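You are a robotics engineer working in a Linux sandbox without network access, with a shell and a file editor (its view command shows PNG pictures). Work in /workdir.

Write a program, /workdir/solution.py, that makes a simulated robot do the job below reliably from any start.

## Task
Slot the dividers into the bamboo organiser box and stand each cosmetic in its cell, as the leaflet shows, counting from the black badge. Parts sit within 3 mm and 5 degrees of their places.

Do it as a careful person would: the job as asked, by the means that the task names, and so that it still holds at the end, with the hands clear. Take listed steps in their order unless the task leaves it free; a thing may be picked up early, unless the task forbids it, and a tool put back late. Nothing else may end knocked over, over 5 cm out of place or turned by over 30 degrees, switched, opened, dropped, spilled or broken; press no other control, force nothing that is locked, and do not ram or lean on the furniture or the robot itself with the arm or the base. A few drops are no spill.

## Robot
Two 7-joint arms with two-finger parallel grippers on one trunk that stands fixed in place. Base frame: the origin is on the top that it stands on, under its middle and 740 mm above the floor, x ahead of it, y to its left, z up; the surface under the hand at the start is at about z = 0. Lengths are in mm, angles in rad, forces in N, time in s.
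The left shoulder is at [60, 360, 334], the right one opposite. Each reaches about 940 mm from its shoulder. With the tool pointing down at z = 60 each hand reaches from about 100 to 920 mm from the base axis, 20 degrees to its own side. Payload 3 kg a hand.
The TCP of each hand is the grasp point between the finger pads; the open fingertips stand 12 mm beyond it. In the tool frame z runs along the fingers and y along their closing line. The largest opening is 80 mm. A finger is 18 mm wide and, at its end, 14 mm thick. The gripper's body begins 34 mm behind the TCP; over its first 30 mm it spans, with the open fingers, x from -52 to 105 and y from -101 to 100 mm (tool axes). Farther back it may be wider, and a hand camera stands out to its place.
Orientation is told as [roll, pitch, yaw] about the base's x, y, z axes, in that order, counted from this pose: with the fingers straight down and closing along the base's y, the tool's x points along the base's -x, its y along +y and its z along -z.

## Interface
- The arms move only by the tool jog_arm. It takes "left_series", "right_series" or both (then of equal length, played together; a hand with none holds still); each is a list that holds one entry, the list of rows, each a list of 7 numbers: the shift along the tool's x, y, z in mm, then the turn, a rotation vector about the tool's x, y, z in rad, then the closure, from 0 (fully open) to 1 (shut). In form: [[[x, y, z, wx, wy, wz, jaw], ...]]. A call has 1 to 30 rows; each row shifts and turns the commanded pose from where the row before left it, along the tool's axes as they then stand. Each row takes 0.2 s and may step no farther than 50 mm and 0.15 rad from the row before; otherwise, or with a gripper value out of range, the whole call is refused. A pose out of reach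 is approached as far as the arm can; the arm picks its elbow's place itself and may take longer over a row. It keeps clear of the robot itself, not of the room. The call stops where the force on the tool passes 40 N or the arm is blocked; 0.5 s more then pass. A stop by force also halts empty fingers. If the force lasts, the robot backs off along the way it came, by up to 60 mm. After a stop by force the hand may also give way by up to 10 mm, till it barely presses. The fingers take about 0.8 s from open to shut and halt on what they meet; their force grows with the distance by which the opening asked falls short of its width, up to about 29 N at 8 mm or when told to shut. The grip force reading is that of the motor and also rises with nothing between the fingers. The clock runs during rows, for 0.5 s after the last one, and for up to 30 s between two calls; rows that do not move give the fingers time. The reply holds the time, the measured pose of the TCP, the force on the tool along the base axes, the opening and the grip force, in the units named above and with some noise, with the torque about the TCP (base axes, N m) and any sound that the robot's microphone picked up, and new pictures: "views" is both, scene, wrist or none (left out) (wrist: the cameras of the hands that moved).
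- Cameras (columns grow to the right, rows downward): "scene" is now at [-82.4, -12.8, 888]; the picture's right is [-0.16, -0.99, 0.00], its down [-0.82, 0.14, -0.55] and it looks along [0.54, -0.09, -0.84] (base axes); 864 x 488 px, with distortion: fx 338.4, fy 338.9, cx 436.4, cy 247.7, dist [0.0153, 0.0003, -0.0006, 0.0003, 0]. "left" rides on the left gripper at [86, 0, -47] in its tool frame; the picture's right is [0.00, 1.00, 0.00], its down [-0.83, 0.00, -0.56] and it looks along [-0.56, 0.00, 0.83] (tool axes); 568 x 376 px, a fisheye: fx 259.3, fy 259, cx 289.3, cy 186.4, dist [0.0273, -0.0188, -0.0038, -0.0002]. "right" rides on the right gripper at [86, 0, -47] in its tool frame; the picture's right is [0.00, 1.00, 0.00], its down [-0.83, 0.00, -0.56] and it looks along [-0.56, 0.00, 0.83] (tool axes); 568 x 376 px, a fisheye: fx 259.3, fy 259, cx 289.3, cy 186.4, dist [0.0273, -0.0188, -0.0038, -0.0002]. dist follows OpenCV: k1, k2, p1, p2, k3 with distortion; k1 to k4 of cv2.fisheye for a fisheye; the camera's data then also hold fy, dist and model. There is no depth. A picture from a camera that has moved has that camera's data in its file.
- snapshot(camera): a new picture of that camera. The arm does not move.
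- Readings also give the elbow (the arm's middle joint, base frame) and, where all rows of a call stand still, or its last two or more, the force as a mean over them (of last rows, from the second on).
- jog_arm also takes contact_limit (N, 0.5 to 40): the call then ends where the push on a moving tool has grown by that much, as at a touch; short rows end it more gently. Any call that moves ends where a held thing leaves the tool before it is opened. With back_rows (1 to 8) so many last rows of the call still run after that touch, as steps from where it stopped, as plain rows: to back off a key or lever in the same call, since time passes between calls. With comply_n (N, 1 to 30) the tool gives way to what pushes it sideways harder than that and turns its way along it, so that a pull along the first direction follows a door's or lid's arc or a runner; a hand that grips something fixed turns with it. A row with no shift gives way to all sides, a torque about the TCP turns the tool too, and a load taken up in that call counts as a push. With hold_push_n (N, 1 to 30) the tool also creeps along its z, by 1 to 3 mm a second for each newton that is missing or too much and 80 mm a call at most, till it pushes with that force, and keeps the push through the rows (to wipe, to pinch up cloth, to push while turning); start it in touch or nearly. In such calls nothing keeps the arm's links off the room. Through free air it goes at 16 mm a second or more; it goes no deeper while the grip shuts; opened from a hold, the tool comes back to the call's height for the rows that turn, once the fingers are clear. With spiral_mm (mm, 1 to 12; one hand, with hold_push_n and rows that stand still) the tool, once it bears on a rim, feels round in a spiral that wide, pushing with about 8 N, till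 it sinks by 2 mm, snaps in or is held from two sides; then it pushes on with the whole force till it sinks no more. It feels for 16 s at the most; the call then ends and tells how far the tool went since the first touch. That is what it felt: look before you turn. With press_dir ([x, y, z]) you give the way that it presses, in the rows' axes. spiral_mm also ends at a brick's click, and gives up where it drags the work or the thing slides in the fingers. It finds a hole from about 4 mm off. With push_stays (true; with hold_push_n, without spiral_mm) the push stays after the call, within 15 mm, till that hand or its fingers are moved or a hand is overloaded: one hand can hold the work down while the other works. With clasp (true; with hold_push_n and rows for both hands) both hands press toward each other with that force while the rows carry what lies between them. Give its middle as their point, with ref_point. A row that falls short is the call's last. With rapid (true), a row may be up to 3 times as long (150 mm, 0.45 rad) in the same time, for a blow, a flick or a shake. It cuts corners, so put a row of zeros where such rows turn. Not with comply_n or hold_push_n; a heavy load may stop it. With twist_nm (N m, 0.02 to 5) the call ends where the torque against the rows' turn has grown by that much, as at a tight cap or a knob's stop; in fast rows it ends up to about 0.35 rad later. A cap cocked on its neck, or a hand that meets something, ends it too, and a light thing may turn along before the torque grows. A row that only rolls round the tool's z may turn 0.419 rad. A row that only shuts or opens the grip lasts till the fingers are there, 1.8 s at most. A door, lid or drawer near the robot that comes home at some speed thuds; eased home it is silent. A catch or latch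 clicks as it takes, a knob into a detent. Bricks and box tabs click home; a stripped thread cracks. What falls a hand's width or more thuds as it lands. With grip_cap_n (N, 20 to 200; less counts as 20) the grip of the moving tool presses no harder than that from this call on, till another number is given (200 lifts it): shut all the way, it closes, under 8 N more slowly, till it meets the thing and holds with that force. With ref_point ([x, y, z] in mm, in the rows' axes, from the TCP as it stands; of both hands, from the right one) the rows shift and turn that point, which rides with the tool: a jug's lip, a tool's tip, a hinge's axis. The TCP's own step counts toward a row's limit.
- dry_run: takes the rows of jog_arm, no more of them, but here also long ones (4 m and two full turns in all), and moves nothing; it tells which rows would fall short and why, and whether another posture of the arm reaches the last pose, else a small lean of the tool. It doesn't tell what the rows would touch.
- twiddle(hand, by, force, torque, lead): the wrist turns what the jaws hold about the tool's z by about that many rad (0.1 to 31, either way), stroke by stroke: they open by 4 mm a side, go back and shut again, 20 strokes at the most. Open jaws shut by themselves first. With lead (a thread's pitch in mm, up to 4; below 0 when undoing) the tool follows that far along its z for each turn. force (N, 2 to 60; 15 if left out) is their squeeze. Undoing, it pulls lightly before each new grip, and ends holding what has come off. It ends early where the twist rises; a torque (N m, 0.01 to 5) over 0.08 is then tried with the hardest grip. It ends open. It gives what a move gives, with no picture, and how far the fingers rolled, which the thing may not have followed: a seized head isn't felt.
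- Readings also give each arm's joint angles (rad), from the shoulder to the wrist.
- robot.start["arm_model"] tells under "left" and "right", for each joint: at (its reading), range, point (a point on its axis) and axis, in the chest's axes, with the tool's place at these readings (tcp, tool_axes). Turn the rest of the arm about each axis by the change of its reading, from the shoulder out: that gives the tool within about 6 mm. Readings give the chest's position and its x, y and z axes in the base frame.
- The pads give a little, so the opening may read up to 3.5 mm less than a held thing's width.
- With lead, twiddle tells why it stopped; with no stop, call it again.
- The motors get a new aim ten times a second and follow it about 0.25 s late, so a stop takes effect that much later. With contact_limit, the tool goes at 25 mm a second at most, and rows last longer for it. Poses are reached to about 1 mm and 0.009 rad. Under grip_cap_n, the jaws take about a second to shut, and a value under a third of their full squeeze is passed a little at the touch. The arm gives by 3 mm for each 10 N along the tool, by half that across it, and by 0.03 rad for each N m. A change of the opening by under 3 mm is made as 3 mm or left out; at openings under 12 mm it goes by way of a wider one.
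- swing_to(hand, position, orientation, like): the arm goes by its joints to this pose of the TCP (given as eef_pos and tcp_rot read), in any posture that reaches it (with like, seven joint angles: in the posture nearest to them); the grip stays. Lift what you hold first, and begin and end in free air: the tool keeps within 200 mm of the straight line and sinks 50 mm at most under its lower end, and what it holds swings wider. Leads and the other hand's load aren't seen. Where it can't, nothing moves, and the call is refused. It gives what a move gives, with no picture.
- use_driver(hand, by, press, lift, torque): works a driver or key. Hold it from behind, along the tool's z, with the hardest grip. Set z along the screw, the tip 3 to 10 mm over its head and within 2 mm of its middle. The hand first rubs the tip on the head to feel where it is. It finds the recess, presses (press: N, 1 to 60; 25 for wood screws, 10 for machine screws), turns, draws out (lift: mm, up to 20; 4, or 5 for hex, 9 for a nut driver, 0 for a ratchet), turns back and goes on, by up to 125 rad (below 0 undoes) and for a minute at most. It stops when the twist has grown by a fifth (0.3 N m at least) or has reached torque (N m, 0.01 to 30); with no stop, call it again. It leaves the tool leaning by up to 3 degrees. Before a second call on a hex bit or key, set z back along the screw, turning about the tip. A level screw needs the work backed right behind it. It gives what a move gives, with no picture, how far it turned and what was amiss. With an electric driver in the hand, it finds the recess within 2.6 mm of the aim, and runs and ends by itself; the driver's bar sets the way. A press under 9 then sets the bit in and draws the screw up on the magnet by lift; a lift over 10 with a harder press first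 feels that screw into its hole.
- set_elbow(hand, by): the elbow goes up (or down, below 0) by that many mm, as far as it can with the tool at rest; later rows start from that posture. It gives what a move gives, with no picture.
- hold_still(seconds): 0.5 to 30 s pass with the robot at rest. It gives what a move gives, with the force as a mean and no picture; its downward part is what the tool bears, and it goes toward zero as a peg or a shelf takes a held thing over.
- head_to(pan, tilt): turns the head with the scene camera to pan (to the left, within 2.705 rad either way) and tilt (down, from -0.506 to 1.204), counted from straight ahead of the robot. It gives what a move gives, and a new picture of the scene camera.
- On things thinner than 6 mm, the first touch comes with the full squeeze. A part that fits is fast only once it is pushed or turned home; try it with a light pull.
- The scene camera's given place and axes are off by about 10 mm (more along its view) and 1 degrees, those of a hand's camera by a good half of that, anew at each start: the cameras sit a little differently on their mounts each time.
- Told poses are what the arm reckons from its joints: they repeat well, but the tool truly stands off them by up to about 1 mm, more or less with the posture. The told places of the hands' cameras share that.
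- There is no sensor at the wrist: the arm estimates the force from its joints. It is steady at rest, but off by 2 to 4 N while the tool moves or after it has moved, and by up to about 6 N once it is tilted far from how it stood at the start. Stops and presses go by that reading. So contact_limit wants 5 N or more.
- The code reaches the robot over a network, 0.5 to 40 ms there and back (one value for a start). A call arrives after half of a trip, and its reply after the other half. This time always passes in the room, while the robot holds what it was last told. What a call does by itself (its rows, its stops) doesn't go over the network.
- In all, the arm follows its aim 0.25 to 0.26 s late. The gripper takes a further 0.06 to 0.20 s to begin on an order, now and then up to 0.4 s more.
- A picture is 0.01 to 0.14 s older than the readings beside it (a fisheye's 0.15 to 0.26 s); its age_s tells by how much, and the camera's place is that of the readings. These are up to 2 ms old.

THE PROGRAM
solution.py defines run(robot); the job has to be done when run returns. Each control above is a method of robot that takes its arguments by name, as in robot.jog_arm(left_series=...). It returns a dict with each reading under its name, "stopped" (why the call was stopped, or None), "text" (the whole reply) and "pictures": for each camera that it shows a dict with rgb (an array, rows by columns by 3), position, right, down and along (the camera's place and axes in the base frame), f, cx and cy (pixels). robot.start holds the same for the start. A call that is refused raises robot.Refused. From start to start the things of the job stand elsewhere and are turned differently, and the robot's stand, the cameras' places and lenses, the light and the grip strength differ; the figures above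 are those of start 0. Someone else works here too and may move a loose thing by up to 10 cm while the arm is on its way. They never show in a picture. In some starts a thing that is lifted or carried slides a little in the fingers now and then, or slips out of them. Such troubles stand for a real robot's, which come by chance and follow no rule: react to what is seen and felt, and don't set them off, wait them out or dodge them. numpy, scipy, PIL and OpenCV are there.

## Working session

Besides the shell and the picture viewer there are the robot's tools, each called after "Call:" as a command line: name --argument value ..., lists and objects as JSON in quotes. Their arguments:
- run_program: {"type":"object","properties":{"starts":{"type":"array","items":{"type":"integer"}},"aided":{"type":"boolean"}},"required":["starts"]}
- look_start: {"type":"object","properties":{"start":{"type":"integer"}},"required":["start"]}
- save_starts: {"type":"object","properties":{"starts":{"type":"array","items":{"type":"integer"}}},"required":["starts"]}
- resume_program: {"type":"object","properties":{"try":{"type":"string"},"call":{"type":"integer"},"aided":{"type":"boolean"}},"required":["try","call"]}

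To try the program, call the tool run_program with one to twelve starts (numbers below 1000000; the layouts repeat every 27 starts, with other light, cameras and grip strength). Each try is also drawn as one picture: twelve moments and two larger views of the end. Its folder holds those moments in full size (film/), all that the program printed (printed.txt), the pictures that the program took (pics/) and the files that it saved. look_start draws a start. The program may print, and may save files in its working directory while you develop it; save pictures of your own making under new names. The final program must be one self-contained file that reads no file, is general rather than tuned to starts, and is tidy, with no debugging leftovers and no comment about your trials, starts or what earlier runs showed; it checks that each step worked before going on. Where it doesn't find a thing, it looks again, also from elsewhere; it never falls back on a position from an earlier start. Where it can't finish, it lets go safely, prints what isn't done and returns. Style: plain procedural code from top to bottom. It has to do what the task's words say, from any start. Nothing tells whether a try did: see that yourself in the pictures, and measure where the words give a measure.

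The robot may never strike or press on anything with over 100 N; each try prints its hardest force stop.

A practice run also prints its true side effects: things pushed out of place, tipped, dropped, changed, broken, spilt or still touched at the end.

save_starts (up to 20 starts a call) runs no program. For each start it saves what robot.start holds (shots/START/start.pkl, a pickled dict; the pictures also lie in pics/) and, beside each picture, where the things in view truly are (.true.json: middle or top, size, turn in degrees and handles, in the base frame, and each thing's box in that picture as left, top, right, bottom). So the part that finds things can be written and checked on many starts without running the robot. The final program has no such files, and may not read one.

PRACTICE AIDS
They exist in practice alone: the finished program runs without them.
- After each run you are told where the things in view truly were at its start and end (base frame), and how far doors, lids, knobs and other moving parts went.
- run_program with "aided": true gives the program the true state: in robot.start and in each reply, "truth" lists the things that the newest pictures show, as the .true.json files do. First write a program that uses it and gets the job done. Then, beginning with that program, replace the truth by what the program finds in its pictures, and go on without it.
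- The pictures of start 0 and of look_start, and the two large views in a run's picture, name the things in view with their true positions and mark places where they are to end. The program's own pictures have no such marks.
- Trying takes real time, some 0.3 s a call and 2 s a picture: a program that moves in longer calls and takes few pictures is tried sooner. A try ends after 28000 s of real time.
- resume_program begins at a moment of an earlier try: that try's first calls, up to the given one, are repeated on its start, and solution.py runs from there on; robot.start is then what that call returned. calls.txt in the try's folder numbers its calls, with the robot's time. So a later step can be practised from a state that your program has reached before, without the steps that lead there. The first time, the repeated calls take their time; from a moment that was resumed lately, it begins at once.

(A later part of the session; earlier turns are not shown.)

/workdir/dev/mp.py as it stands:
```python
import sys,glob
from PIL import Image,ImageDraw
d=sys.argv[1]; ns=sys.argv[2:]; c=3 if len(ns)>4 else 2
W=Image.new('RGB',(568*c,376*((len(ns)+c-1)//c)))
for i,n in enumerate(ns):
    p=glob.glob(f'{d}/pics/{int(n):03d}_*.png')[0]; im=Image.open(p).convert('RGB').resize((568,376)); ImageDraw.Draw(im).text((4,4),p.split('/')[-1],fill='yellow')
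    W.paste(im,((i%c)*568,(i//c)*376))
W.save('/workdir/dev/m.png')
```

Call:
run_program --starts '[2701,2815,2924,3044,3154]'

```text
start 2701: the program ran to its end; ended at 1247 s after 687 calls; force stops 1, the hardest at 40 N; side effects: none; picture: runs/061_start2701/film.png
truly, at the start (base frame, mm): bamboo organiser box middle [467.0, -28.0, 29.0], turned 135.0 degrees; long divider middle [672.0, -148.0, 26.0], turned 135.0 degrees; long divider middle [633.0, -187.0, 26.0], turned 135.0 degrees; short divider middle [590.0, -230.0, 26.0], turned 135.0 degrees; short divider middle [552.0, -269.0, 26.0], turned 135.0 degrees; short divider middle [513.0, -308.0, 26.0], turned 135.0 degrees; nail varnish middle [297.0, 113.0, 45.0], turned 135.0 degrees; nail varnish middle [240.0, -42.0, 45.0], turned 135.0 degrees; nail varnish middle [400.0, 117.0, 45.0], turned 135.0 degrees; nail varnish middle [244.0, 60.0, 45.0], turned 135.0 degrees; lipstick tube middle [301.0, 216.0, 46.0], turned 135.0 degrees; lipstick tube middle [293.0, 11.0, 46.0], turned 135.0 degrees; lipstick tube middle [191.0, 7.0, 46.0], turned 135.0 degrees; balm stick middle [194.0, 110.0, 39.0], turned 135.0 degrees; balm stick middle [346.0, 64.0, 39.0], turned 135.0 degrees; balm stick middle [350.0, 166.0, 39.0], turned 135.0 degrees
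truly, at the end (base frame, mm): bamboo organiser box middle [465.0, -28.0, 29.0], turned 135.0 degrees; long divider middle [451.0, -42.0, 32.0], turned 135.0 degrees; long divider middle [479.0, -14.0, 32.0], turned 135.0 degrees; short divider middle [466.0, -28.0, 32.0], turned 45.0 degrees; short divider middle [494.0, -56.0, 32.0], turned 45.0 degrees; short divider middle [436.0, 0.0, 32.0], turned 45.0 degrees; nail varnish middle [480.0, -98.0, 51.0], turned 137.0 degrees; nail varnish middle [450.0, -71.0, 51.0], turned 155.0 degrees; nail varnish middle [423.0, -43.0, 51.0], turned 138.0 degrees; nail varnish middle [395.0, -13.0, 51.0], turned 137.0 degrees; lipstick tube middle [508.0, -68.0, 52.0], turned 119.0 degrees; lipstick tube middle [479.0, -42.0, 52.0], turned 131.0 degrees; lipstick tube middle [423.0, 14.0, 52.0], turned 118.0 degrees; balm stick middle [535.0, -42.0, 45.0], turned 83.0 degrees; balm stick middle [479.0, 13.0, 45.0], turned 151.0 degrees; balm stick middle [451.0, 43.0, 45.0], turned 126.0 degrees
Setback: the white long divider slipped out of the fingers.
Setback: the white long divider slipped out of the fingers.
All parts are in place.

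start 2815: the program ran to its end; ended at 1479 s after 849 calls; force stops 0; side effects: none; picture: runs/061_start2815/film.png
truly, at the start (base frame, mm): bamboo organiser box middle [467.0, -28.0, 29.0], turned 135.0 degrees; long divider middle [672.0, -148.0, 26.0], turned 135.0 degrees; long divider middle [633.0, -187.0, 26.0], turned 135.0 degrees; short divider middle [590.0, -230.0, 26.0], turned 135.0 degrees; short divider middle [552.0, -269.0, 26.0], turned 135.0 degrees; short divider middle [513.0, -308.0, 26.0], turned 135.0 degrees; nail varnish middle [297.0, 113.0, 45.0], turned 135.0 degrees; nail varnish middle [240.0, -42.0, 45.0], turned 135.0 degrees; nail varnish middle [400.0, 117.0, 45.0], turned 135.0 degrees; nail varnish middle [244.0, 60.0, 45.0], turned 135.0 degrees; lipstick tube middle [301.0, 216.0, 46.0], turned 135.0 degrees; lipstick tube middle [293.0, 11.0, 46.0], turned 135.0 degrees; lipstick tube middle [191.0, 7.0, 46.0], turned 135.0 degrees; balm stick middle [194.0, 110.0, 39.0], turned 135.0 degrees; balm stick middle [346.0, 64.0, 39.0], turned 135.0 degrees; balm stick middle [350.0, 166.0, 39.0], turned 135.0 degrees
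truly, at the end (base frame, mm): bamboo organiser box middle [469.0, -28.0, 29.0], turned 135.0 degrees; long divider middle [483.0, -14.0, 32.0], turned 135.0 degrees; long divider middle [455.0, -42.0, 32.0], turned 135.0 degrees; short divider middle [469.0, -29.0, 32.0], turned -135.0 degrees; short divider middle [497.0, -56.0, 32.0], turned 45.0 degrees; short divider middle [441.0, 0.0, 32.0], turned -135.0 degrees; nail varnish middle [483.0, -99.0, 51.0], turned 135.0 degrees; nail varnish middle [454.0, -71.0, 51.0], turned 144.0 degrees; nail varnish middle [426.0, -43.0, 51.0], turned 133.0 degrees; nail varnish middle [398.0, -14.0, 51.0], turned 133.0 degrees; lipstick tube middle [511.0, -69.0, 52.0], turned 119.0 degrees; lipstick tube middle [483.0, -42.0, 52.0], turned 128.0 degrees; lipstick tube middle [426.0, 15.0, 52.0], turned 112.0 degrees; balm stick middle [539.0, -42.0, 45.0], turned -166.0 degrees; balm stick middle [483.0, 14.0, 45.0], turned 148.0 degrees; balm stick middle [456.0, 43.0, 45.0], turned 121.0 degrees
Setback: the black short divider slipped out of the fingers.
Setback: the black short divider slipped out of the fingers.
Setback: the green balm does not sit in its place.
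All parts are in place.

start 2924: the program ran to its end; ended at 1071 s after 620 calls; force stops 0; side effects: none; picture: runs/061_start2924/film.png
truly, at the start (base frame, mm): bamboo organiser box middle [467.0, -28.0, 29.0], turned 135.0 degrees; long divider middle [672.0, -149.0, 26.0], turned 135.0 degrees; long divider middle [633.0, -188.0, 26.0], turned 135.0 degrees; short divider middle [590.0, -230.0, 26.0], turned 135.0 degrees; short divider middle [551.0, -269.0, 26.0], turned 135.0 degrees; short divider middle [513.0, -308.0, 26.0], turned 135.0 degrees; nail varnish middle [297.0, 113.0, 45.0], turned 135.0 degrees; nail varnish middle [240.0, -42.0, 45.0], turned 135.0 degrees; nail varnish middle [400.0, 117.0, 45.0], turned 135.0 degrees; nail varnish middle [244.0, 60.0, 45.0], turned 135.0 degrees; lipstick tube middle [301.0, 216.0, 46.0], turned 135.0 degrees; lipstick tube middle [293.0, 11.0, 46.0], turned 135.0 degrees; lipstick tube middle [191.0, 7.0, 46.0], turned 135.0 degrees; balm stick middle [194.0, 110.0, 39.0], turned 135.0 degrees; balm stick middle [346.0, 64.0, 39.0], turned 135.0 degrees; balm stick middle [350.0, 166.0, 39.0], turned 135.0 degrees
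truly, at the end (base frame, mm): bamboo organiser box middle [469.0, -29.0, 29.0], turned 135.0 degrees; long divider middle [483.0, -14.0, 32.0], turned 135.0 degrees; long divider middle [455.0, -43.0, 32.0], turned 135.0 degrees; short divider middle [469.0, -29.0, 32.0], turned -135.0 degrees; short divider middle [497.0, -57.0, 32.0], turned -135.0 degrees; short divider middle [441.0, 0.0, 32.0], turned 45.0 degrees; nail varnish middle [485.0, -98.0, 51.0], turned 137.0 degrees; nail varnish middle [455.0, -73.0, 51.0], turned 149.0 degrees; nail varnish middle [428.0, -43.0, 51.0], turned 134.0 degrees; nail varnish middle [398.0, -14.0, 51.0], turned 138.0 degrees; lipstick tube middle [513.0, -70.0, 52.0], turned 119.0 degrees; lipstick tube middle [483.0, -42.0, 52.0], turned 133.0 degrees; lipstick tube middle [426.0, 13.0, 52.0], turned 116.0 degrees; balm stick middle [540.0, -42.0, 45.0], turned 84.0 degrees; balm stick middle [483.0, 13.0, 45.0], turned 158.0 degrees; balm stick middle [453.0, 43.0, 45.0], turned 135.0 degrees
Setback: the pink lipstick slipped out of the fingers.
Setback: the green balm does not sit in its place.
All parts are in place.

start 3044: the program ran to its end; ended at 758 s after 470 calls; force stops 0; side effects: none; picture: runs/061_start3044/film.png
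truly, at the start (base frame, mm): bamboo organiser box middle [560.0, -100.0, 29.0], turned 90.0 degrees; long divider middle [620.0, -330.0, 26.0], turned 90.0 degrees; long divider middle [565.0, -330.0, 26.0], turned 90.0 degrees; short divider middle [505.0, -330.0, 26.0], turned 90.0 degrees; short divider middle [450.0, -330.0, 26.0], turned 90.0 degrees; short divider middle [395.0, -330.0, 26.0], turned 90.0 degrees; nail varnish middle [540.0, 120.0, 45.0], turned 90.0 degrees; nail varnish middle [390.0, 50.0, 45.0], turned 90.0 degrees; nail varnish middle [615.0, 50.0, 45.0], turned 90.0 degrees; nail varnish middle [465.0, 120.0, 45.0], turned 90.0 degrees; lipstick tube middle [615.0, 190.0, 46.0], turned 90.0 degrees; lipstick tube middle [465.0, 50.0, 46.0], turned 90.0 degrees; lipstick tube middle [390.0, 120.0, 46.0], turned 90.0 degrees; balm stick middle [465.0, 190.0, 39.0], turned 90.0 degrees; balm stick middle [540.0, 50.0, 39.0], turned 90.0 degrees; balm stick middle [615.0, 120.0, 39.0], turned 90.0 degrees
truly, at the end (base frame, mm): bamboo organiser box middle [561.0, -101.0, 29.0], turned 90.0 degrees; long divider middle [580.0, -101.0, 32.0], turned 90.0 degrees; long divider middle [540.0, -101.0, 32.0], turned 90.0 degrees; short divider middle [561.0, -101.0, 32.0], turned -180.0 degrees; short divider middle [561.0, -141.0, 32.0], turned 180.0 degrees; short divider middle [560.0, -61.0, 32.0], turned 0.0 degrees; nail varnish middle [522.0, -161.0, 51.0], turned 92.0 degrees; nail varnish middle [521.0, -121.0, 51.0], turned 87.0 degrees; nail varnish middle [521.0, -81.0, 51.0], turned 87.0 degrees; nail varnish middle [519.0, -41.0, 51.0], turned 88.0 degrees; lipstick tube middle [562.0, -162.0, 52.0], turned 107.0 degrees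; lipstick tube middle [561.0, -120.0, 52.0], turned 126.0 degrees; lipstick tube middle [560.0, -41.0, 52.0], turned 122.0 degrees; balm stick middle [601.0, -160.0, 45.0], turned 119.0 degrees; balm stick middle [601.0, -80.0, 45.0], turned 87.0 degrees; balm stick middle [599.0, -41.0, 45.0], turned 118.0 degrees
All parts are in place.

start 3154: the program ran to its end; ended at 720 s after 452 calls; force stops 0; side effects: none; picture: runs/061_start3154/film.png
truly, at the start (base frame, mm): bamboo organiser box middle [560.0, -100.0, 29.0], turned 90.0 degrees; long divider middle [620.0, -330.0, 26.0], turned 90.0 degrees; long divider middle [565.0, -330.0, 26.0], turned 90.0 degrees; short divider middle [505.0, -330.0, 26.0], turned 90.0 degrees; short divider middle [450.0, -330.0, 26.0], turned 90.0 degrees; short divider middle [395.0, -330.0, 26.0], turned 90.0 degrees; nail varnish middle [540.0, 120.0, 45.0], turned 90.0 degrees; nail varnish middle [390.0, 50.0, 45.0], turned 90.0 degrees; nail varnish middle [615.0, 50.0, 45.0], turned 90.0 degrees; nail varnish middle [465.0, 120.0, 45.0], turned 90.0 degrees; lipstick tube middle [615.0, 190.0, 46.0], turned 90.0 degrees; lipstick tube middle [465.0, 50.0, 46.0], turned 90.0 degrees; lipstick tube middle [390.0, 120.0, 46.0], turned 90.0 degrees; balm stick middle [465.0, 190.0, 39.0], turned 90.0 degrees; balm stick middle [540.0, 50.0, 39.0], turned 90.0 degrees; balm stick middle [615.0, 120.0, 39.0], turned 90.0 degrees
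truly, at the end (base frame, mm): bamboo organiser box middle [562.0, -101.0, 29.0], turned 90.0 degrees; long divider middle [582.0, -101.0, 32.0], turned 90.0 degrees; long divider middle [542.0, -101.0, 32.0], turned 90.0 degrees; short divider middle [562.0, -101.0, 32.0], turned -180.0 degrees; short divider middle [562.0, -141.0, 32.0], turned 180.0 degrees; short divider middle [562.0, -62.0, 32.0], turned 0.0 degrees; nail varnish middle [523.0, -163.0, 51.0], turned 92.0 degrees; nail varnish middle [522.0, -122.0, 51.0], turned 89.0 degrees; nail varnish middle [523.0, -81.0, 51.0], turned 91.0 degrees; nail varnish middle [523.0, -41.0, 51.0], turned 89.0 degrees; lipstick tube middle [564.0, -162.0, 52.0], turned 107.0 degrees; lipstick tube middle [562.0, -122.0, 52.0], turned 115.0 degrees; lipstick tube middle [562.0, -41.0, 52.0], turned 113.0 degrees; balm stick middle [603.0, -161.0, 45.0], turned 113.0 degrees; balm stick middle [602.0, -80.0, 45.0], turned 88.0 degrees; balm stick middle [601.0, -41.0, 45.0], turned 117.0 degrees
All parts are in place.
```

```bash
cd /workdir && cat > dev/ends.py <<'E'
import numpy as np,sys
PLAN=[(-60,40),(-20,40),(20,40),(60,40),(-60,0),(-20,0),(60,0),(-60,-40),(20,-40),(60,-40)]; SL=[(0,20),(0,-20)]; SS=[(0,0),(40,0),(-40,0)]
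for l in sys.stdin:
    w=l.split(); v=np.array(w[1:],float); a=np.radians(v[2]); R=np.array([[np.cos(a),-np.sin(a)],[np.sin(a),np.cos(a)]]); P=(v[3:].reshape(-1,2)-v[:2])@R
    e=[np.linalg.norm(p-np.array(S),axis=1).min() for p,S in zip(P,[SL]*2+[SS]*3+[[c] for c in PLAN])]; print(w[0],np.round(e,1),'max %.1f'%max(e))
E
python3 dev/ends.py <<'E'
2701 465 -28 135 451 -42 479 -14 466 -28 494 -56 436 0 480 -98 450 -71 423 -43 395 -13 508 -68 479 -42 423 14 535 -42 479 13 451 43
2815 469 -28 135 483 -14 455 -42 469 -29 497 -56 441 0 483 -99 454 -71 426 -43 398 -14 511 -69 483 -42 426 15 539 -42 483 14 456 43
2924 469 -29 135 483 -14 455 -43 469 -29 497 -57 441 0 485 -98 455 -73 428 -43 398 -14 513 -70 483 -42 426 13 540 -42 483 13 453 43
3044 561 -101 90 580 -101 540 -101 561 -101 561 -141 560 -61 522 -161 521 -121 521 -81 519 -41 562 -162 561 -120 560 -41 601 -160 601 -80 599 -41
3154 562 -101 90 582 -101 542 -101 562 -101 562 -141 562 -62 523 -163 522 -122 523 -81 523 -41 564 -162 562 -122 562 -41 603 -161 602 -80 601 -41
E
ls runs/061_start2701; grep -n -i -E "stop|40 N" runs/061_start2701/calls.txt | cut -c1-220 | head -20; sed -n 150,156p runs/061_start2701/calls.txt | cut -c1-200; cat dev/pm.py
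```

```text
2701 [0.2 0.2 1.  0.8 0.8 1.1 1.  1.  1.1 2.5 0.2 0.6 0.7 1.4 0.3] max 2.5
2815 [0.2 0.2 1.  0.4 0.4 0.3 1.  1.  0.3 1.5 0.2 0.8 0.7 0.4 1.2] max 1.5
2924 [0.9 0.2 0.  0.4 0.8 2.5 1.6 1.4 0.9 2.1 1.2 0.7 1.2 0.4 2.3] max 2.5
3044 [1.  1.  0.  0.  1.  1.  0.  0.  2.  1.4 1.  1.  1.  1.  2. ] max 2.0
3154 [0.  0.  0.  0.  1.  2.2 1.  1.  1.  2.2 1.  0.  1.  1.  1. ] max 2.2
calls.txt
film
film.png
pics
printed.txt
solution.py
150 263.4 s jog_arm
151 263.4 s dry_run
152 269.2 s jog_arm
153 270.5 s hold_still
154 270.5 s snapshot
155 276.4 s jog_arm
156 277.2 s set_elbow
# pm.py rundir from to : pictures by call number with hand pose
import sys,glob,json,numpy as np
from scipy.spatial.transform import Rotation
d=sys.argv[1]; a,b=map(int,sys.argv[2:4])
calls=[l.split() for l in open(d+'/calls.txt')]; sn=[(int(c[0]),c[1]) for c in calls if c[3] in('snapshot','head_to')]
fs=sorted([f for f in glob.glob(d+'/pics/*.png') if '/000_' not in f],key=lambda f:int(f.split('/')[-1].split('_')[0]))
C=np.array([[0,1,0],[-.83,0,-.56],[-.56,0,.83]]).T
for (n,t),f in zip(sn,fs):
    if a<=n<=b:
        j=json.load(open(f[:-4]+'.json')); R=np.array([j['right'],j['down'],j['along']]).T@C.T
        p=np.array(j['position'])-R@[86,0,-47]
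        print(n,t,f.split('/')[-1],p.round(),'z',R[:,2].round(2),'x',R[:,0].round(2))
```

View /workdir/runs/061_start2701/film.png

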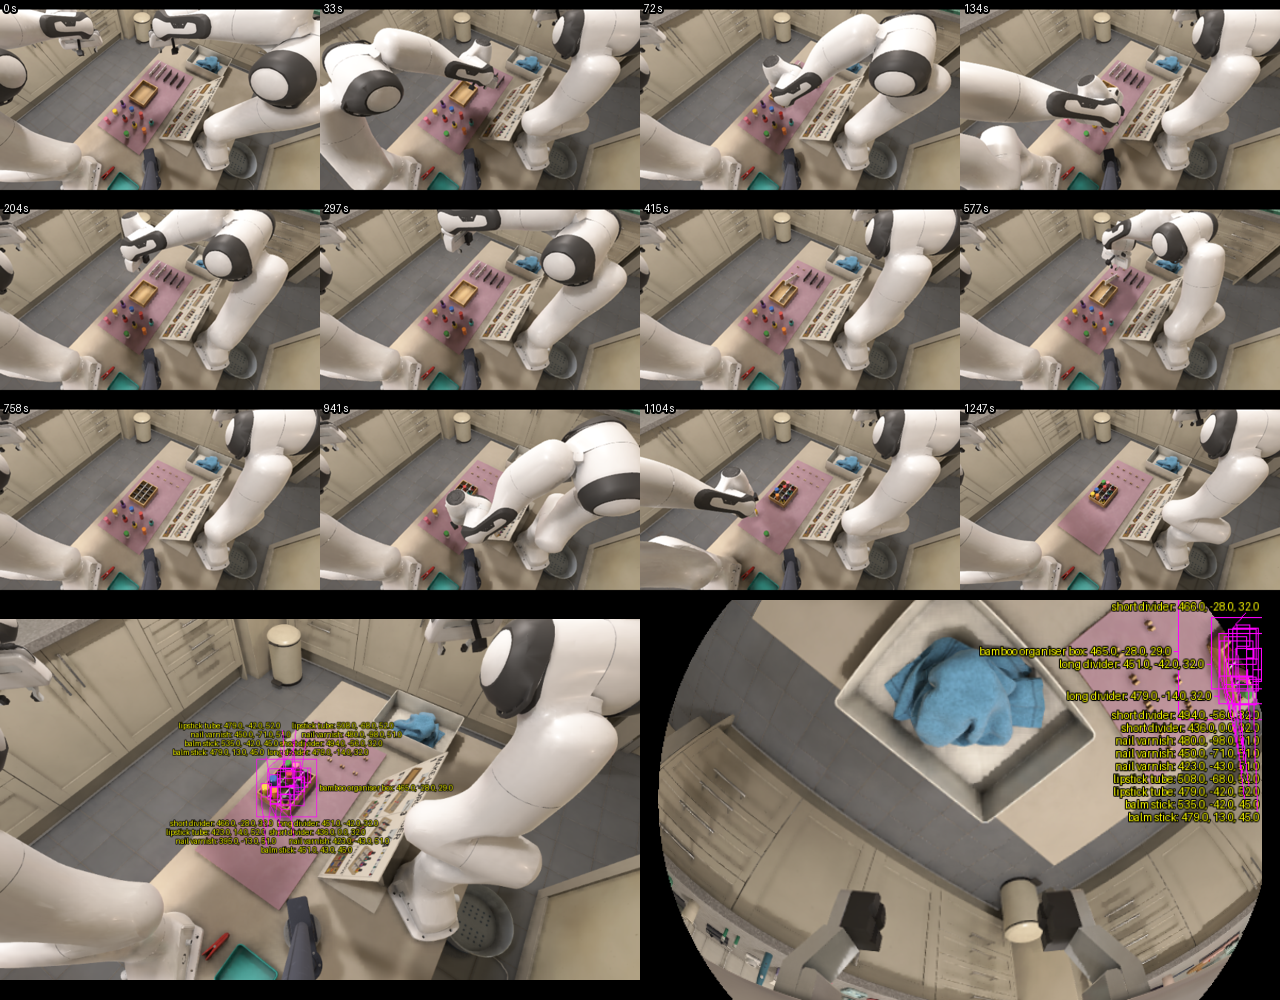

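```bash
cd /workdir && python3 dev/pm.py runs/061_start2701 125 420 | awk '{print}' | cut -c1-100; 
```

```text
126 209.8 151_right.png [ 634. -187.  118.] z [-0.  0. -1.] x [ 0.71 -0.7  -0.01]
136 231.3 163_left.png [413.  35. 246.] z [-0.07 -0.07 -1.  ] x [ 0.71  0.7  -0.1 ]
143 247.5 171_right.png [306. 147. 246.] z [-0.07 -0.07 -1.  ] x [ 0.71  0.69 -0.1 ]
147 254.9 175_right.png [214.  58. 247.] z [ 0.08  0.08 -1.  ] x [-0.71 -0.69 -0.11]
154 270.5 183_left.png [324. -49. 246.] z [ 0.07  0.07 -1.  ] x [-0.71 -0.7  -0.1 ]
160 283.0 190_right.png [ 430. -159.  248.] z [ 0.08  0.07 -1.  ] x [-0.71 -0.69 -0.11]
164 286.5 194_right.png [ 538. -266.  248.] z [ 0.08  0.07 -1.  ] x [-0.71 -0.69 -0.11]
170 299.7 201_right.png [522. -69. 248.] z [-0.07 -0.07 -1.  ] x [ 0.72  0.69 -0.1 ]
174 309.5 205_right.png [ 672. -148.  118.] z [-0. -0. -1.] x [ 0.71 -0.7  -0.  ]
181 320.4 213_right.png [451. -42.  93.] z [-0.01  0.01 -1.  ] x [ 0.71 -0.7  -0.01]
192 338.8 225_left.png [428.  81. 316.] z [ 0.11 -0.47 -0.88] x [-0.19  0.86 -0.48]
196 342.8 229_left.png [428.  81. 316.] z [ 0.11 -0.47 -0.88] x [-0.19  0.86 -0.48]
200 349.9 234_right.png [453. -40. 142.] z [ 0. -0. -1.] x [0.77 0.64 0.  ]
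203 366.6 238_right.png [451. -40.  93.] z [ 0.07 -0.08 -1.  ] x [ 0.71 -0.7   0.11]
211 380.9 246_right.png [444. -35. 117.] z [ 0.08 -0.07 -1.  ] x [ 0.71 -0.7   0.1 ]
215 385.1 250_right.png [ 635. -188.  117.] z [-0. -0. -1.] x [ 0.71 -0.7  -0.  ]
227 409.8 263_left.png [415.  32. 248.] z [-0.08 -0.07 -1.  ] x [ 0.79  0.61 -0.11]
234 426.2 271_right.png [309. 142. 248.] z [-0.08 -0.06 -1.  ] x [ 0.79  0.61 -0.1 ]
238 433.6 275_right.png [211.  61. 248.] z [ 0.08  0.07 -1.  ] x [-0.79 -0.61 -0.1 ]
246 449.9 284_left.png [318. -44. 247.] z [ 0.08  0.06 -1.  ] x [-0.79 -0.61 -0.11]
252 462.5 291_right.png [ 428. -154.  249.] z [ 0.08  0.06 -1.  ] x [-0.79 -0.61 -0.1 ]
256 466.1 295_right.png [ 535. -262.  248.] z [ 0.08  0.06 -1.  ] x [-0.79 -0.61 -0.1 ]
260 473.4 299_right.png [ 633. -181.  248.] z [-0.08 -0.06 -1.  ] x [ 0.79  0.61 -0.1 ]
264 477.0 303_right.png [526. -73. 247.] z [-0.08 -0.06 -1.  ] x [ 0.79  0.61 -0.1 ]
271 497.2 311_left.png [540. -75. 158.] z [-0.   -0.15 -0.99] x [-0.    0.99 -0.15]
277 511.1 317_right.png [536. -76. 158.] z [ 0.16 -0.   -0.99] x [-0.99  0.   -0.16]
281 516.2 322_right.png [540. -81. 159.] z [ 0.    0.15 -0.99] x [-0.   -0.99 -0.15]
286 522.7 327_right.png [544. -78. 159.] z [-0.15 -0.   -0.99] x [ 0.99 -0.   -0.15]
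291 538.1 332_right.png [ 563. -100.  170.] z [ 0.15 -0.05 -0.99] x [-0.92  0.35 -0.15]
295 543.3 337_right.png [559. -93. 170.] z [ 0.06  0.14 -0.99] x [-0.35 -0.92 -0.15]
299 548.4 341_right.png [552. -97. 170.] z [-0.15  0.05 -0.99] x [ 0.92 -0.35 -0.16]
304 562.4 346_left.png [ 555. -106.  170.] z [-0.05 -0.14 -0.99] x [ 0.36  0.92 -0.15]
310 578.2 353_right.png [ 584. -125.  140.] z [-0.29  0.28 -0.92] x [-0.66  0.63  0.4 ]
317 589.1 360_right.png [479. -11.  94.] z [ 0.    0.01 -1.  ] x [-0.71  0.71  0.  ]
325 603.5 368_right.png [479. -12. 120.] z [ 0.01 -0.   -1.  ] x [-0.71  0.7  -0.  ]
329 607.5 373_right.png [457. -23. 204.] z [ 0.14 -0.05 -0.99] x [-0.94  0.32 -0.15]
333 612.6 377_right.png [462. -36. 204.] z [ 0.05  0.14 -0.99] x [-0.32 -0.94 -0.15]
337 617.8 381_right.png [474. -30. 204.] z [-0.15  0.05 -0.99] x [ 0.94 -0.32 -0.15]
342 631.1 386_left.png [469. -20. 203.] z [-0.05 -0.14 -0.99] x [ 0.31  0.94 -0.15]
348 645.7 393_right.png [ 591. -229.  118.] z [-0.    0.01 -1.  ] x [ 0.71 -0.71 -0.01]
355 657.8 400_right.png [464. -26.  94.] z [ 0.  0. -1.] x [-0.7  -0.72 -0.  ]
363 672.5 408_right.png [466. -27. 119.] z [ 0.01  0.01 -1.  ] x [-0.7  -0.71 -0.01]
367 677.7 412_right.png [ 552. -268.  118.] z [-0.  0. -1.] x [ 0.71 -0.71 -0.  ]
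374 689.7 420_right.png [494. -54.  92.] z [ 0. -0. -1.] x [-0.7  -0.72 -0.  ]
382 704.3 428_right.png [494. -54. 117.] z [ 0.01  0.   -1.  ] x [-0.7  -0.71 -0.  ]
386 709.5 432_right.png [ 514. -307.  117.] z [-0.    0.01 -1.  ] x [ 0.71 -0.7  -0.01]
393 721.4 440_right.png [437.   1.  93.] z [ 0.  0. -1.] x [-0.7  -0.71 -0.  ]
401 735.8 448_right.png [437.   1. 118.] z [-0.    0.01 -1.  ] x [-0.7  -0.71 -0.  ]
405 740.8 452_right.png [456. -23. 204.] z [ 0.14 -0.05 -0.99] x [-0.94  0.31 -0.15]
409 745.9 456_right.png [462. -35. 204.] z [ 0.05  0.14 -0.99] x [-0.31 -0.94 -0.15]
413 751.1 460_right.png [474. -30. 204.] z [-0.15  0.05 -0.99] x [ 0.94 -0.32 -0.16]
419 765.3 467_left.png [468. -20. 202.] z [-0.05 -0.14 -0.99] x [ 0.31  0.94 -0.15]
```

```bash
cd /workdir && awk '($1>=127 && $1<=132) || ($1>=204 && $1<=222) || ($1>=311 && $1<=324)' runs/061_start2701/calls.txt | tr '\n' ';'; python3 dev/mp.py runs/061_start2701 213 238 246 322 353 360; grep -h -v "changed by as much\|held thing left\|out of reach\|heard" runs/0[45]*/moves.txt | grep "\['" | cut -c1-60,140-330 | head
```

```text
127 214.1 s jog_arm;128 215.3 s jog_arm;129 216.8 s jog_arm;130 218.1 s jog_arm;131 223.7 s jog_arm;132 224.5 s set_elbow;204 367.7 s jog_arm;205 371.6 s jog_arm;206 373.8 s jog_arm;207 376.3 s jog_arm;208 377.3 s jog_arm;209 379.6 s jog_arm;210 380.9 s hold_still;211 380.9 s snapshot;212 381.1 s dry_run;213 383.9 s jog_arm;214 385.1 s hold_still;215 385.1 s snapshot;216 389.4 s jog_arm;217 390.6 s jog_arm;218 392.3 s jog_arm;219 392.4 s dry_run;220 394.3 s jog_arm;221 396.4 s jog_arm;222 402.0 s jog_arm;311 582.5 s jog_arm;312 583.4 s jog_arm;313 585.2 s jog_arm;314 585.2 s dry_run;315 587.8 s jog_arm;316 589.0 s hold_still;317 589.1 s snapshot;318 590.1 s jog_arm;319 594.1 s jog_arm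;320 596.3 s jog_arm;321 598.9 s jog_arm;322 599.8 s jog_arm;323 602.2 s jog_arm;324 603.4 s hold_still;837 2065.3 deal_with/stand_up/drag_clear right 9 [466.8, -84, 0.4, 1.0] ['stops so far: 1, the hardest at 40 N', 'stopped in row 9 (right hand): the force on the tool passed its limit at 40 N (the readings are from after the stop); th']
838 2067.4 deal_with/stand_up/drag_clear right 8 [467.3, -86, 0.5, 0.8] ['stops so far: 1, the hardest at 40 N']
841 2074.7 overview/look/travel right 30 [570.3, -9.9, 244.81, -2.4] ['stops so far: 1, the hardest at 40 N']
843 2076.6 overview/look/travel right 1 [570.2, -9.1, 244.3], -2.5] ['stops so far: 1, the hardest at 40 N']
847 2085.5 look/park/travel right 30 [382.5, -621.2, 370.5] .7] ['stops so far: 1, the hardest at 40 N']
848 2086.2 look/park/travel right 1 [382.7, -620.8, 370.6] [7] ['stops so far: 1, the hardest at 40 N']
850 2092.3 overview/look/travel left 28 [569.4, 143.9, 245.20, -2.6] ['stops so far: 1, the hardest at 40 N']
854 2099.5 overview/look/travel left 27 [443.8, 129.5, 245.8, 0.8] ['stops so far: 1, the hardest at 40 N']
857 2105.5 look/park/travel left 21 [380.1, 620.2, 369.5] [--0.3] ['stops so far: 1, the hardest at 40 N']
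860 2112.5 overview/look/travel right 24 [444.6, -22.9, 246.7, 0.5] ['stops so far: 1, the hardest at 40 N']
```

View /workdir/dev/m.png

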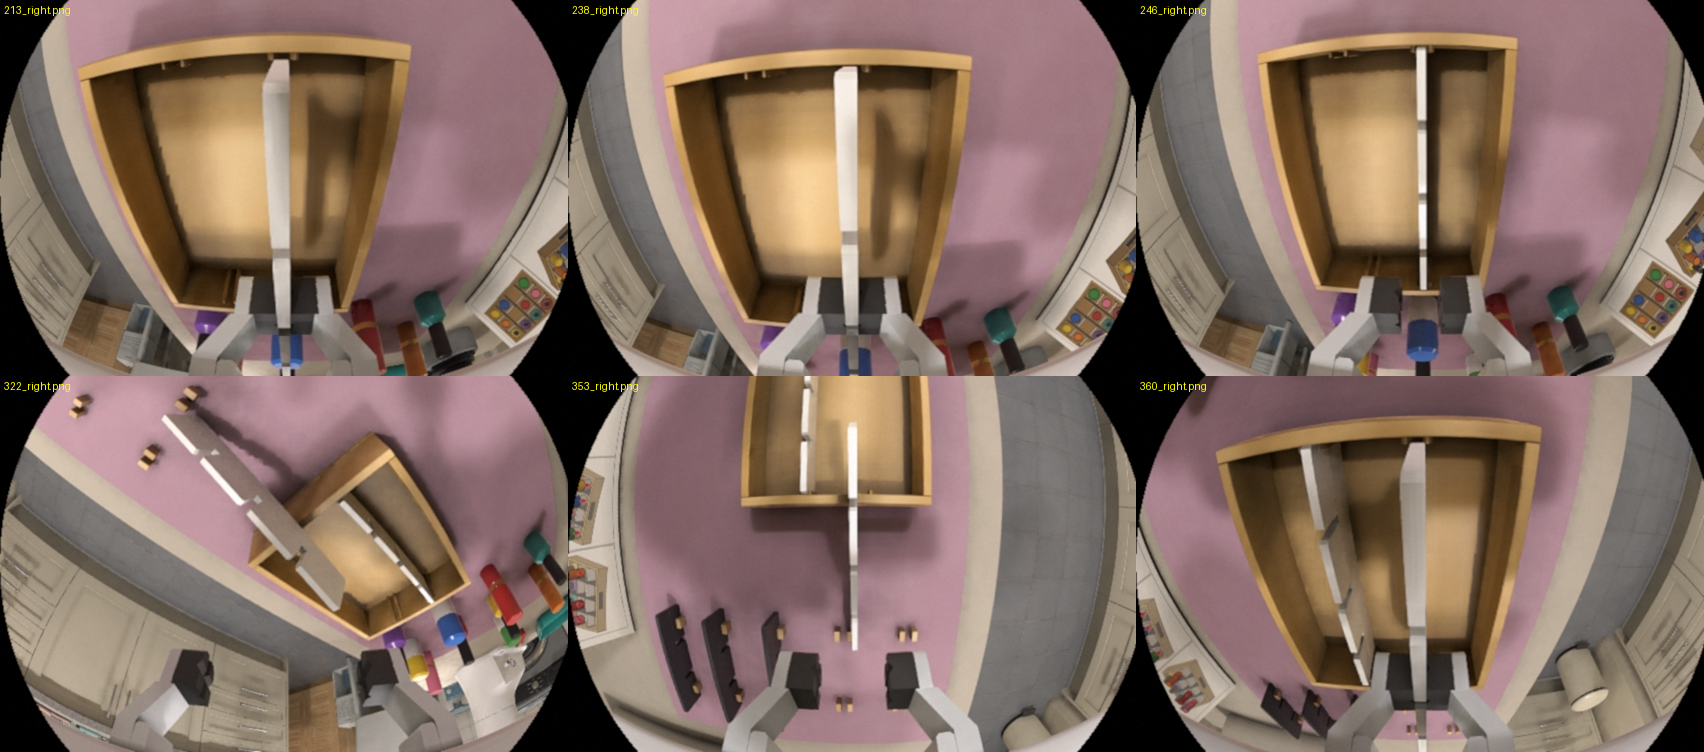

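```bash
cd /workdir && cat dev/peek.py && cp dev/peek.py solution.py
```

```text
def run(robot):
    s=robot.start
    print(s.get('stopped'))
    for h in ('left','right'): print(h,s[h+'_eef_pos'],s[h+'_tcp_rot'],s[h+'_joint angles'],s[h+'_elbow'],s[h+'_finger_gap'])
    robot.hold_still(seconds=0.5)
```

Call:
resume_program --try "061_start2701" --call 220

```text
start 2701: the program ran to its end; ended at 395 s after 1 calls; force stops 1, the hardest at 40 N; side effects: organiser long1 is still touched; picture: runs/062_start2701/film.png
truly, at the start (base frame, mm): bamboo organiser box middle [467.0, -28.0, 29.0], turned 135.0 degrees; long divider middle [672.0, -148.0, 26.0], turned 135.0 degrees; long divider middle [633.0, -187.0, 26.0], turned 135.0 degrees; short divider middle [590.0, -230.0, 26.0], turned 135.0 degrees; short divider middle [552.0, -269.0, 26.0], turned 135.0 degrees; short divider middle [513.0, -308.0, 26.0], turned 135.0 degrees; nail varnish middle [297.0, 113.0, 45.0], turned 135.0 degrees; nail varnish middle [240.0, -42.0, 45.0], turned 135.0 degrees; nail varnish middle [400.0, 117.0, 45.0], turned 135.0 degrees; nail varnish middle [244.0, 60.0, 45.0], turned 135.0 degrees; lipstick tube middle [301.0, 216.0, 46.0], turned 135.0 degrees; lipstick tube middle [293.0, 11.0, 46.0], turned 135.0 degrees; lipstick tube middle [191.0, 7.0, 46.0], turned 135.0 degrees; balm stick middle [194.0, 110.0, 39.0], turned 135.0 degrees; balm stick middle [346.0, 64.0, 39.0], turned 135.0 degrees; balm stick middle [350.0, 166.0, 39.0], turned 135.0 degrees
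truly, at the end (base frame, mm): bamboo organiser box middle [465.0, -28.0, 29.0], turned 135.0 degrees; long divider middle [451.0, -41.0, 32.0], turned 135.0 degrees; long divider middle [558.0, -100.0, 59.0], turned 136.0 degrees; short divider middle [590.0, -230.0, 26.0], turned 135.0 degrees; short divider middle [552.0, -269.0, 26.0], turned 135.0 degrees; short divider middle [513.0, -308.0, 26.0], turned 135.0 degrees; nail varnish middle [297.0, 113.0, 45.0], turned 135.0 degrees; nail varnish middle [240.0, -42.0, 45.0], turned 135.0 degrees; nail varnish middle [400.0, 117.0, 45.0], turned 135.0 degrees; nail varnish middle [244.0, 60.0, 45.0], turned 135.0 degrees; lipstick tube middle [301.0, 216.0, 46.0], turned 135.0 degrees; lipstick tube middle [293.0, 11.0, 46.0], turned 135.0 degrees; lipstick tube middle [191.0, 7.0, 46.0], turned 135.0 degrees; balm stick middle [194.0, 110.0, 39.0], turned 135.0 degrees; balm stick middle [346.0, 64.0, 39.0], turned 135.0 degrees; balm stick middle [350.0, 166.0, 39.0], turned 135.0 degrees
stopped in row 7 (right hand): the force on the tool passed its limit at 40 N (the readings are from after the stop); the commanded pose is now the measured one
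left [620.4, 569.7, 368.5] [-0.005, 0.004, -0.003] [0.262, 0.164, -0.663, 1.803, 0.112, 1.215, -0.438] [184.9, 378.9, 634.9] 60.2
right [540.5, -77.7, 99.1] [-0.005, 0.007, 2.36] [0.74, 0.41, -0.199, 2.197, 0.143, 0.539, -1.925] [218.9, -237.1, 591.1] 0.0
```

```bash
cd /workdir && cp dev/final_v4.py solution.py && cmp solution.py runs/061_start2701/solution.py
```

```text
(no output)
```

Call:
run_program --starts '[3243,3360,3471,3590,3672]'

```text
start 3243: the program ran to its end; ended at 1453 s after 894 calls; force stops 0; side effects: none; picture: runs/063_start3243/film.png
truly, at the start (base frame, mm): bamboo organiser box middle [560.0, -100.0, 29.0], turned 90.0 degrees; long divider middle [620.0, -330.0, 26.0], turned 90.0 degrees; long divider middle [565.0, -330.0, 26.0], turned 90.0 degrees; short divider middle [505.0, -330.0, 26.0], turned 90.0 degrees; short divider middle [450.0, -330.0, 26.0], turned 90.0 degrees; short divider middle [395.0, -330.0, 26.0], turned 90.0 degrees; nail varnish middle [540.0, 120.0, 45.0], turned 90.0 degrees; nail varnish middle [390.0, 50.0, 45.0], turned 90.0 degrees; nail varnish middle [615.0, 50.0, 45.0], turned 90.0 degrees; nail varnish middle [465.0, 120.0, 45.0], turned 90.0 degrees; lipstick tube middle [615.0, 190.0, 46.0], turned 90.0 degrees; lipstick tube middle [465.0, 50.0, 46.0], turned 90.0 degrees; lipstick tube middle [390.0, 120.0, 46.0], turned 90.0 degrees; balm stick middle [465.0, 190.0, 39.0], turned 90.0 degrees; balm stick middle [540.0, 50.0, 39.0], turned 90.0 degrees; balm stick middle [615.0, 120.0, 39.0], turned 90.0 degrees
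truly, at the end (base frame, mm): bamboo organiser box middle [560.0, -101.0, 29.0], turned 90.0 degrees; long divider middle [580.0, -101.0, 32.0], turned 90.0 degrees; long divider middle [540.0, -101.0, 32.0], turned 90.0 degrees; short divider middle [560.0, -101.0, 32.0], turned 0.0 degrees; short divider middle [560.0, -141.0, 32.0], turned 0.0 degrees; short divider middle [560.0, -61.0, 32.0], turned 0.0 degrees; nail varnish middle [521.0, -161.0, 51.0], turned 93.0 degrees; nail varnish middle [520.0, -121.0, 51.0], turned 88.0 degrees; nail varnish middle [521.0, -81.0, 51.0], turned 94.0 degrees; nail varnish middle [519.0, -42.0, 51.0], turned 87.0 degrees; lipstick tube middle [560.0, -161.0, 52.0], turned 103.0 degrees; lipstick tube middle [560.0, -121.0, 52.0], turned 117.0 degrees; lipstick tube middle [560.0, -41.0, 52.0], turned 120.0 degrees; balm stick middle [601.0, -161.0, 45.0], turned 106.0 degrees; balm stick middle [601.0, -80.0, 45.0], turned 89.0 degrees; balm stick middle [599.0, -40.0, 45.0], turned 29.0 degrees
Setback: the yellow balm does not sit in its place.
Setback: the yellow balm does not sit in its place.
Setback: the yellow balm does not sit in its place.
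All parts are in place.

start 3360: the program ran to its end; ended at 728 s after 475 calls; force stops 0; side effects: none; picture: runs/063_start3360/film.png
truly, at the start (base frame, mm): bamboo organiser box middle [560.0, -100.0, 29.0], turned 90.0 degrees; long divider middle [620.0, -330.0, 26.0], turned 90.0 degrees; long divider middle [565.0, -330.0, 26.0], turned 90.0 degrees; short divider middle [505.0, -330.0, 26.0], turned 90.0 degrees; short divider middle [450.0, -330.0, 26.0], turned 90.0 degrees; short divider middle [395.0, -330.0, 26.0], turned 90.0 degrees; nail varnish middle [540.0, 120.0, 45.0], turned 90.0 degrees; nail varnish middle [390.0, 50.0, 45.0], turned 90.0 degrees; nail varnish middle [615.0, 50.0, 45.0], turned 90.0 degrees; nail varnish middle [465.0, 120.0, 45.0], turned 90.0 degrees; lipstick tube middle [615.0, 190.0, 46.0], turned 90.0 degrees; lipstick tube middle [465.0, 50.0, 46.0], turned 90.0 degrees; lipstick tube middle [390.0, 120.0, 46.0], turned 90.0 degrees; balm stick middle [465.0, 190.0, 39.0], turned 90.0 degrees; balm stick middle [540.0, 50.0, 39.0], turned 90.0 degrees; balm stick middle [615.0, 120.0, 39.0], turned 90.0 degrees
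truly, at the end (base frame, mm): bamboo organiser box middle [561.0, -102.0, 29.0], turned 89.0 degrees; long divider middle [581.0, -102.0, 32.0], turned 90.0 degrees; long divider middle [541.0, -102.0, 32.0], turned 90.0 degrees; short divider middle [562.0, -102.0, 32.0], turned 179.0 degrees; short divider middle [561.0, -142.0, 32.0], turned -1.0 degrees; short divider middle [562.0, -62.0, 32.0], turned 180.0 degrees; nail varnish middle [521.0, -161.0, 51.0], turned 87.0 degrees; nail varnish middle [521.0, -121.0, 51.0], turned 92.0 degrees; nail varnish middle [522.0, -81.0, 51.0], turned 93.0 degrees; nail varnish middle [523.0, -41.0, 51.0], turned 87.0 degrees; lipstick tube middle [561.0, -161.0, 52.0], turned 103.0 degrees; lipstick tube middle [561.0, -121.0, 52.0], turned 120.0 degrees; lipstick tube middle [562.0, -42.0, 52.0], turned 113.0 degrees; balm stick middle [601.0, -162.0, 45.0], turned 117.0 degrees; balm stick middle [602.0, -81.0, 45.0], turned 86.0 degrees; balm stick middle [602.0, -42.0, 45.0], turned 113.0 degrees
All parts are in place.

start 3471: the program ran to its end; ended at 844 s after 538 calls; force stops 0; side effects: none; picture: runs/063_start3471/film.png
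truly, at the start (base frame, mm): bamboo organiser box middle [560.0, -100.0, 29.0], turned 90.0 degrees; long divider middle [620.0, -330.0, 26.0], turned 90.0 degrees; long divider middle [565.0, -330.0, 26.0], turned 90.0 degrees; short divider middle [505.0, -330.0, 26.0], turned 90.0 degrees; short divider middle [450.0, -330.0, 26.0], turned 90.0 degrees; short divider middle [395.0, -330.0, 26.0], turned 90.0 degrees; nail varnish middle [540.0, 120.0, 45.0], turned 90.0 degrees; nail varnish middle [390.0, 50.0, 45.0], turned 90.0 degrees; nail varnish middle [615.0, 50.0, 45.0], turned 90.0 degrees; nail varnish middle [465.0, 120.0, 45.0], turned 90.0 degrees; lipstick tube middle [615.0, 190.0, 46.0], turned 90.0 degrees; lipstick tube middle [465.0, 50.0, 46.0], turned 90.0 degrees; lipstick tube middle [390.0, 120.0, 46.0], turned 90.0 degrees; balm stick middle [465.0, 190.0, 39.0], turned 90.0 degrees; balm stick middle [540.0, 50.0, 39.0], turned 90.0 degrees; balm stick middle [615.0, 120.0, 39.0], turned 90.0 degrees
truly, at the end (base frame, mm): bamboo organiser box middle [564.0, -101.0, 29.0], turned 90.0 degrees; long divider middle [583.0, -101.0, 32.0], turned 90.0 degrees; long divider middle [543.0, -101.0, 32.0], turned 90.0 degrees; short divider middle [563.0, -102.0, 32.0], turned 180.0 degrees; short divider middle [563.0, -141.0, 32.0], turned 180.0 degrees; short divider middle [563.0, -61.0, 32.0], turned 0.0 degrees; nail varnish middle [524.0, -161.0, 51.0], turned 86.0 degrees; nail varnish middle [523.0, -122.0, 51.0], turned 88.0 degrees; nail varnish middle [524.0, -82.0, 51.0], turned 88.0 degrees; nail varnish middle [523.0, -42.0, 51.0], turned 89.0 degrees; lipstick tube middle [564.0, -162.0, 52.0], turned 99.0 degrees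; lipstick tube middle [564.0, -122.0, 52.0], turned 127.0 degrees; lipstick tube middle [564.0, -41.0, 52.0], turned 112.0 degrees; balm stick middle [604.0, -159.0, 45.0], turned 106.0 degrees; balm stick middle [604.0, -80.0, 45.0], turned 91.0 degrees; balm stick middle [603.0, -40.0, 45.0], turned 116.0 degrees
All parts are in place.

start 3590: the program ran to its end; ended at 710 s after 460 calls; force stops 0; side effects: none; picture: runs/063_start3590/film.png
truly, at the start (base frame, mm): bamboo organiser box middle [560.0, -100.0, 29.0], turned 90.0 degrees; long divider middle [620.0, -330.0, 26.0], turned 90.0 degrees; long divider middle [565.0, -330.0, 26.0], turned 90.0 degrees; short divider middle [505.0, -330.0, 26.0], turned 90.0 degrees; short divider middle [450.0, -330.0, 26.0], turned 90.0 degrees; short divider middle [395.0, -330.0, 26.0], turned 90.0 degrees; nail varnish middle [540.0, 120.0, 45.0], turned 90.0 degrees; nail varnish middle [390.0, 50.0, 45.0], turned 90.0 degrees; nail varnish middle [615.0, 50.0, 45.0], turned 90.0 degrees; nail varnish middle [465.0, 120.0, 45.0], turned 90.0 degrees; lipstick tube middle [615.0, 190.0, 46.0], turned 90.0 degrees; lipstick tube middle [465.0, 50.0, 46.0], turned 90.0 degrees; lipstick tube middle [390.0, 120.0, 46.0], turned 90.0 degrees; balm stick middle [465.0, 190.0, 39.0], turned 90.0 degrees; balm stick middle [540.0, 50.0, 39.0], turned 90.0 degrees; balm stick middle [615.0, 120.0, 39.0], turned 90.0 degrees
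truly, at the end (base frame, mm): bamboo organiser box middle [560.0, -101.0, 29.0], turned 91.0 degrees; long divider middle [580.0, -101.0, 32.0], turned 90.0 degrees; long divider middle [540.0, -101.0, 32.0], turned 90.0 degrees; short divider middle [561.0, -101.0, 32.0], turned 0.0 degrees; short divider middle [561.0, -141.0, 32.0], turned 180.0 degrees; short divider middle [560.0, -61.0, 32.0], turned 0.0 degrees; nail varnish middle [522.0, -162.0, 51.0], turned 92.0 degrees; nail varnish middle [521.0, -123.0, 51.0], turned 92.0 degrees; nail varnish middle [520.0, -83.0, 51.0], turned 93.0 degrees; nail varnish middle [520.0, -42.0, 51.0], turned 92.0 degrees; lipstick tube middle [560.0, -161.0, 52.0], turned 101.0 degrees; lipstick tube middle [561.0, -122.0, 52.0], turned 119.0 degrees; lipstick tube middle [560.0, -41.0, 52.0], turned 124.0 degrees; balm stick middle [602.0, -161.0, 45.0], turned 102.0 degrees; balm stick middle [600.0, -80.0, 45.0], turned 89.0 degrees; balm stick middle [600.0, -39.0, 45.0], turned 111.0 degrees
All parts are in place.

start 3672: the program ran to its end; ended at 1290 s after 840 calls; force stops 0; side effects: none; picture: runs/063_start3672/film.png
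truly, at the start (base frame, mm): bamboo organiser box middle [560.0, -100.0, 29.0], turned 90.0 degrees; long divider middle [620.0, -330.0, 26.0], turned 90.0 degrees; long divider middle [565.0, -330.0, 26.0], turned 90.0 degrees; short divider middle [505.0, -330.0, 26.0], turned 90.0 degrees; short divider middle [450.0, -330.0, 26.0], turned 90.0 degrees; short divider middle [395.0, -330.0, 26.0], turned 90.0 degrees; nail varnish middle [540.0, 120.0, 45.0], turned 90.0 degrees; nail varnish middle [390.0, 50.0, 45.0], turned 90.0 degrees; nail varnish middle [615.0, 50.0, 45.0], turned 90.0 degrees; nail varnish middle [465.0, 120.0, 45.0], turned 90.0 degrees; lipstick tube middle [615.0, 190.0, 46.0], turned 90.0 degrees; lipstick tube middle [465.0, 50.0, 46.0], turned 90.0 degrees; lipstick tube middle [390.0, 120.0, 46.0], turned 90.0 degrees; balm stick middle [465.0, 190.0, 39.0], turned 90.0 degrees; balm stick middle [540.0, 50.0, 39.0], turned 90.0 degrees; balm stick middle [615.0, 120.0, 39.0], turned 90.0 degrees
truly, at the end (base frame, mm): bamboo organiser box middle [561.0, -101.0, 29.0], turned 90.0 degrees; long divider middle [581.0, -100.0, 32.0], turned 90.0 degrees; long divider middle [542.0, -101.0, 32.0], turned 90.0 degrees; short divider middle [561.0, -101.0, 32.0], turned -178.0 degrees; short divider middle [562.0, -61.0, 32.0], turned 0.0 degrees; short divider middle [561.0, -141.0, 32.0], turned -179.0 degrees; nail varnish middle [521.0, -160.0, 51.0], turned 92.0 degrees; nail varnish middle [522.0, -121.0, 51.0], turned 93.0 degrees; nail varnish middle [521.0, -81.0, 51.0], turned 87.0 degrees; nail varnish middle [522.0, -41.0, 51.0], turned 94.0 degrees; lipstick tube middle [561.0, -162.0, 52.0], turned 96.0 degrees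; lipstick tube middle [561.0, -121.0, 52.0], turned 124.0 degrees; lipstick tube middle [562.0, -41.0, 52.0], turned 117.0 degrees; balm stick middle [601.0, -161.0, 45.0], turned 111.0 degrees; balm stick middle [602.0, -80.0, 45.0], turned 92.0 degrees; balm stick middle [601.0, -42.0, 45.0], turned 110.0 degrees
Setback: the black short divider slipped out of the fingers.
Setback: the red varnish does not sit in its place.
Setback: the purple varnish is not where it was.
All parts are in place.
```

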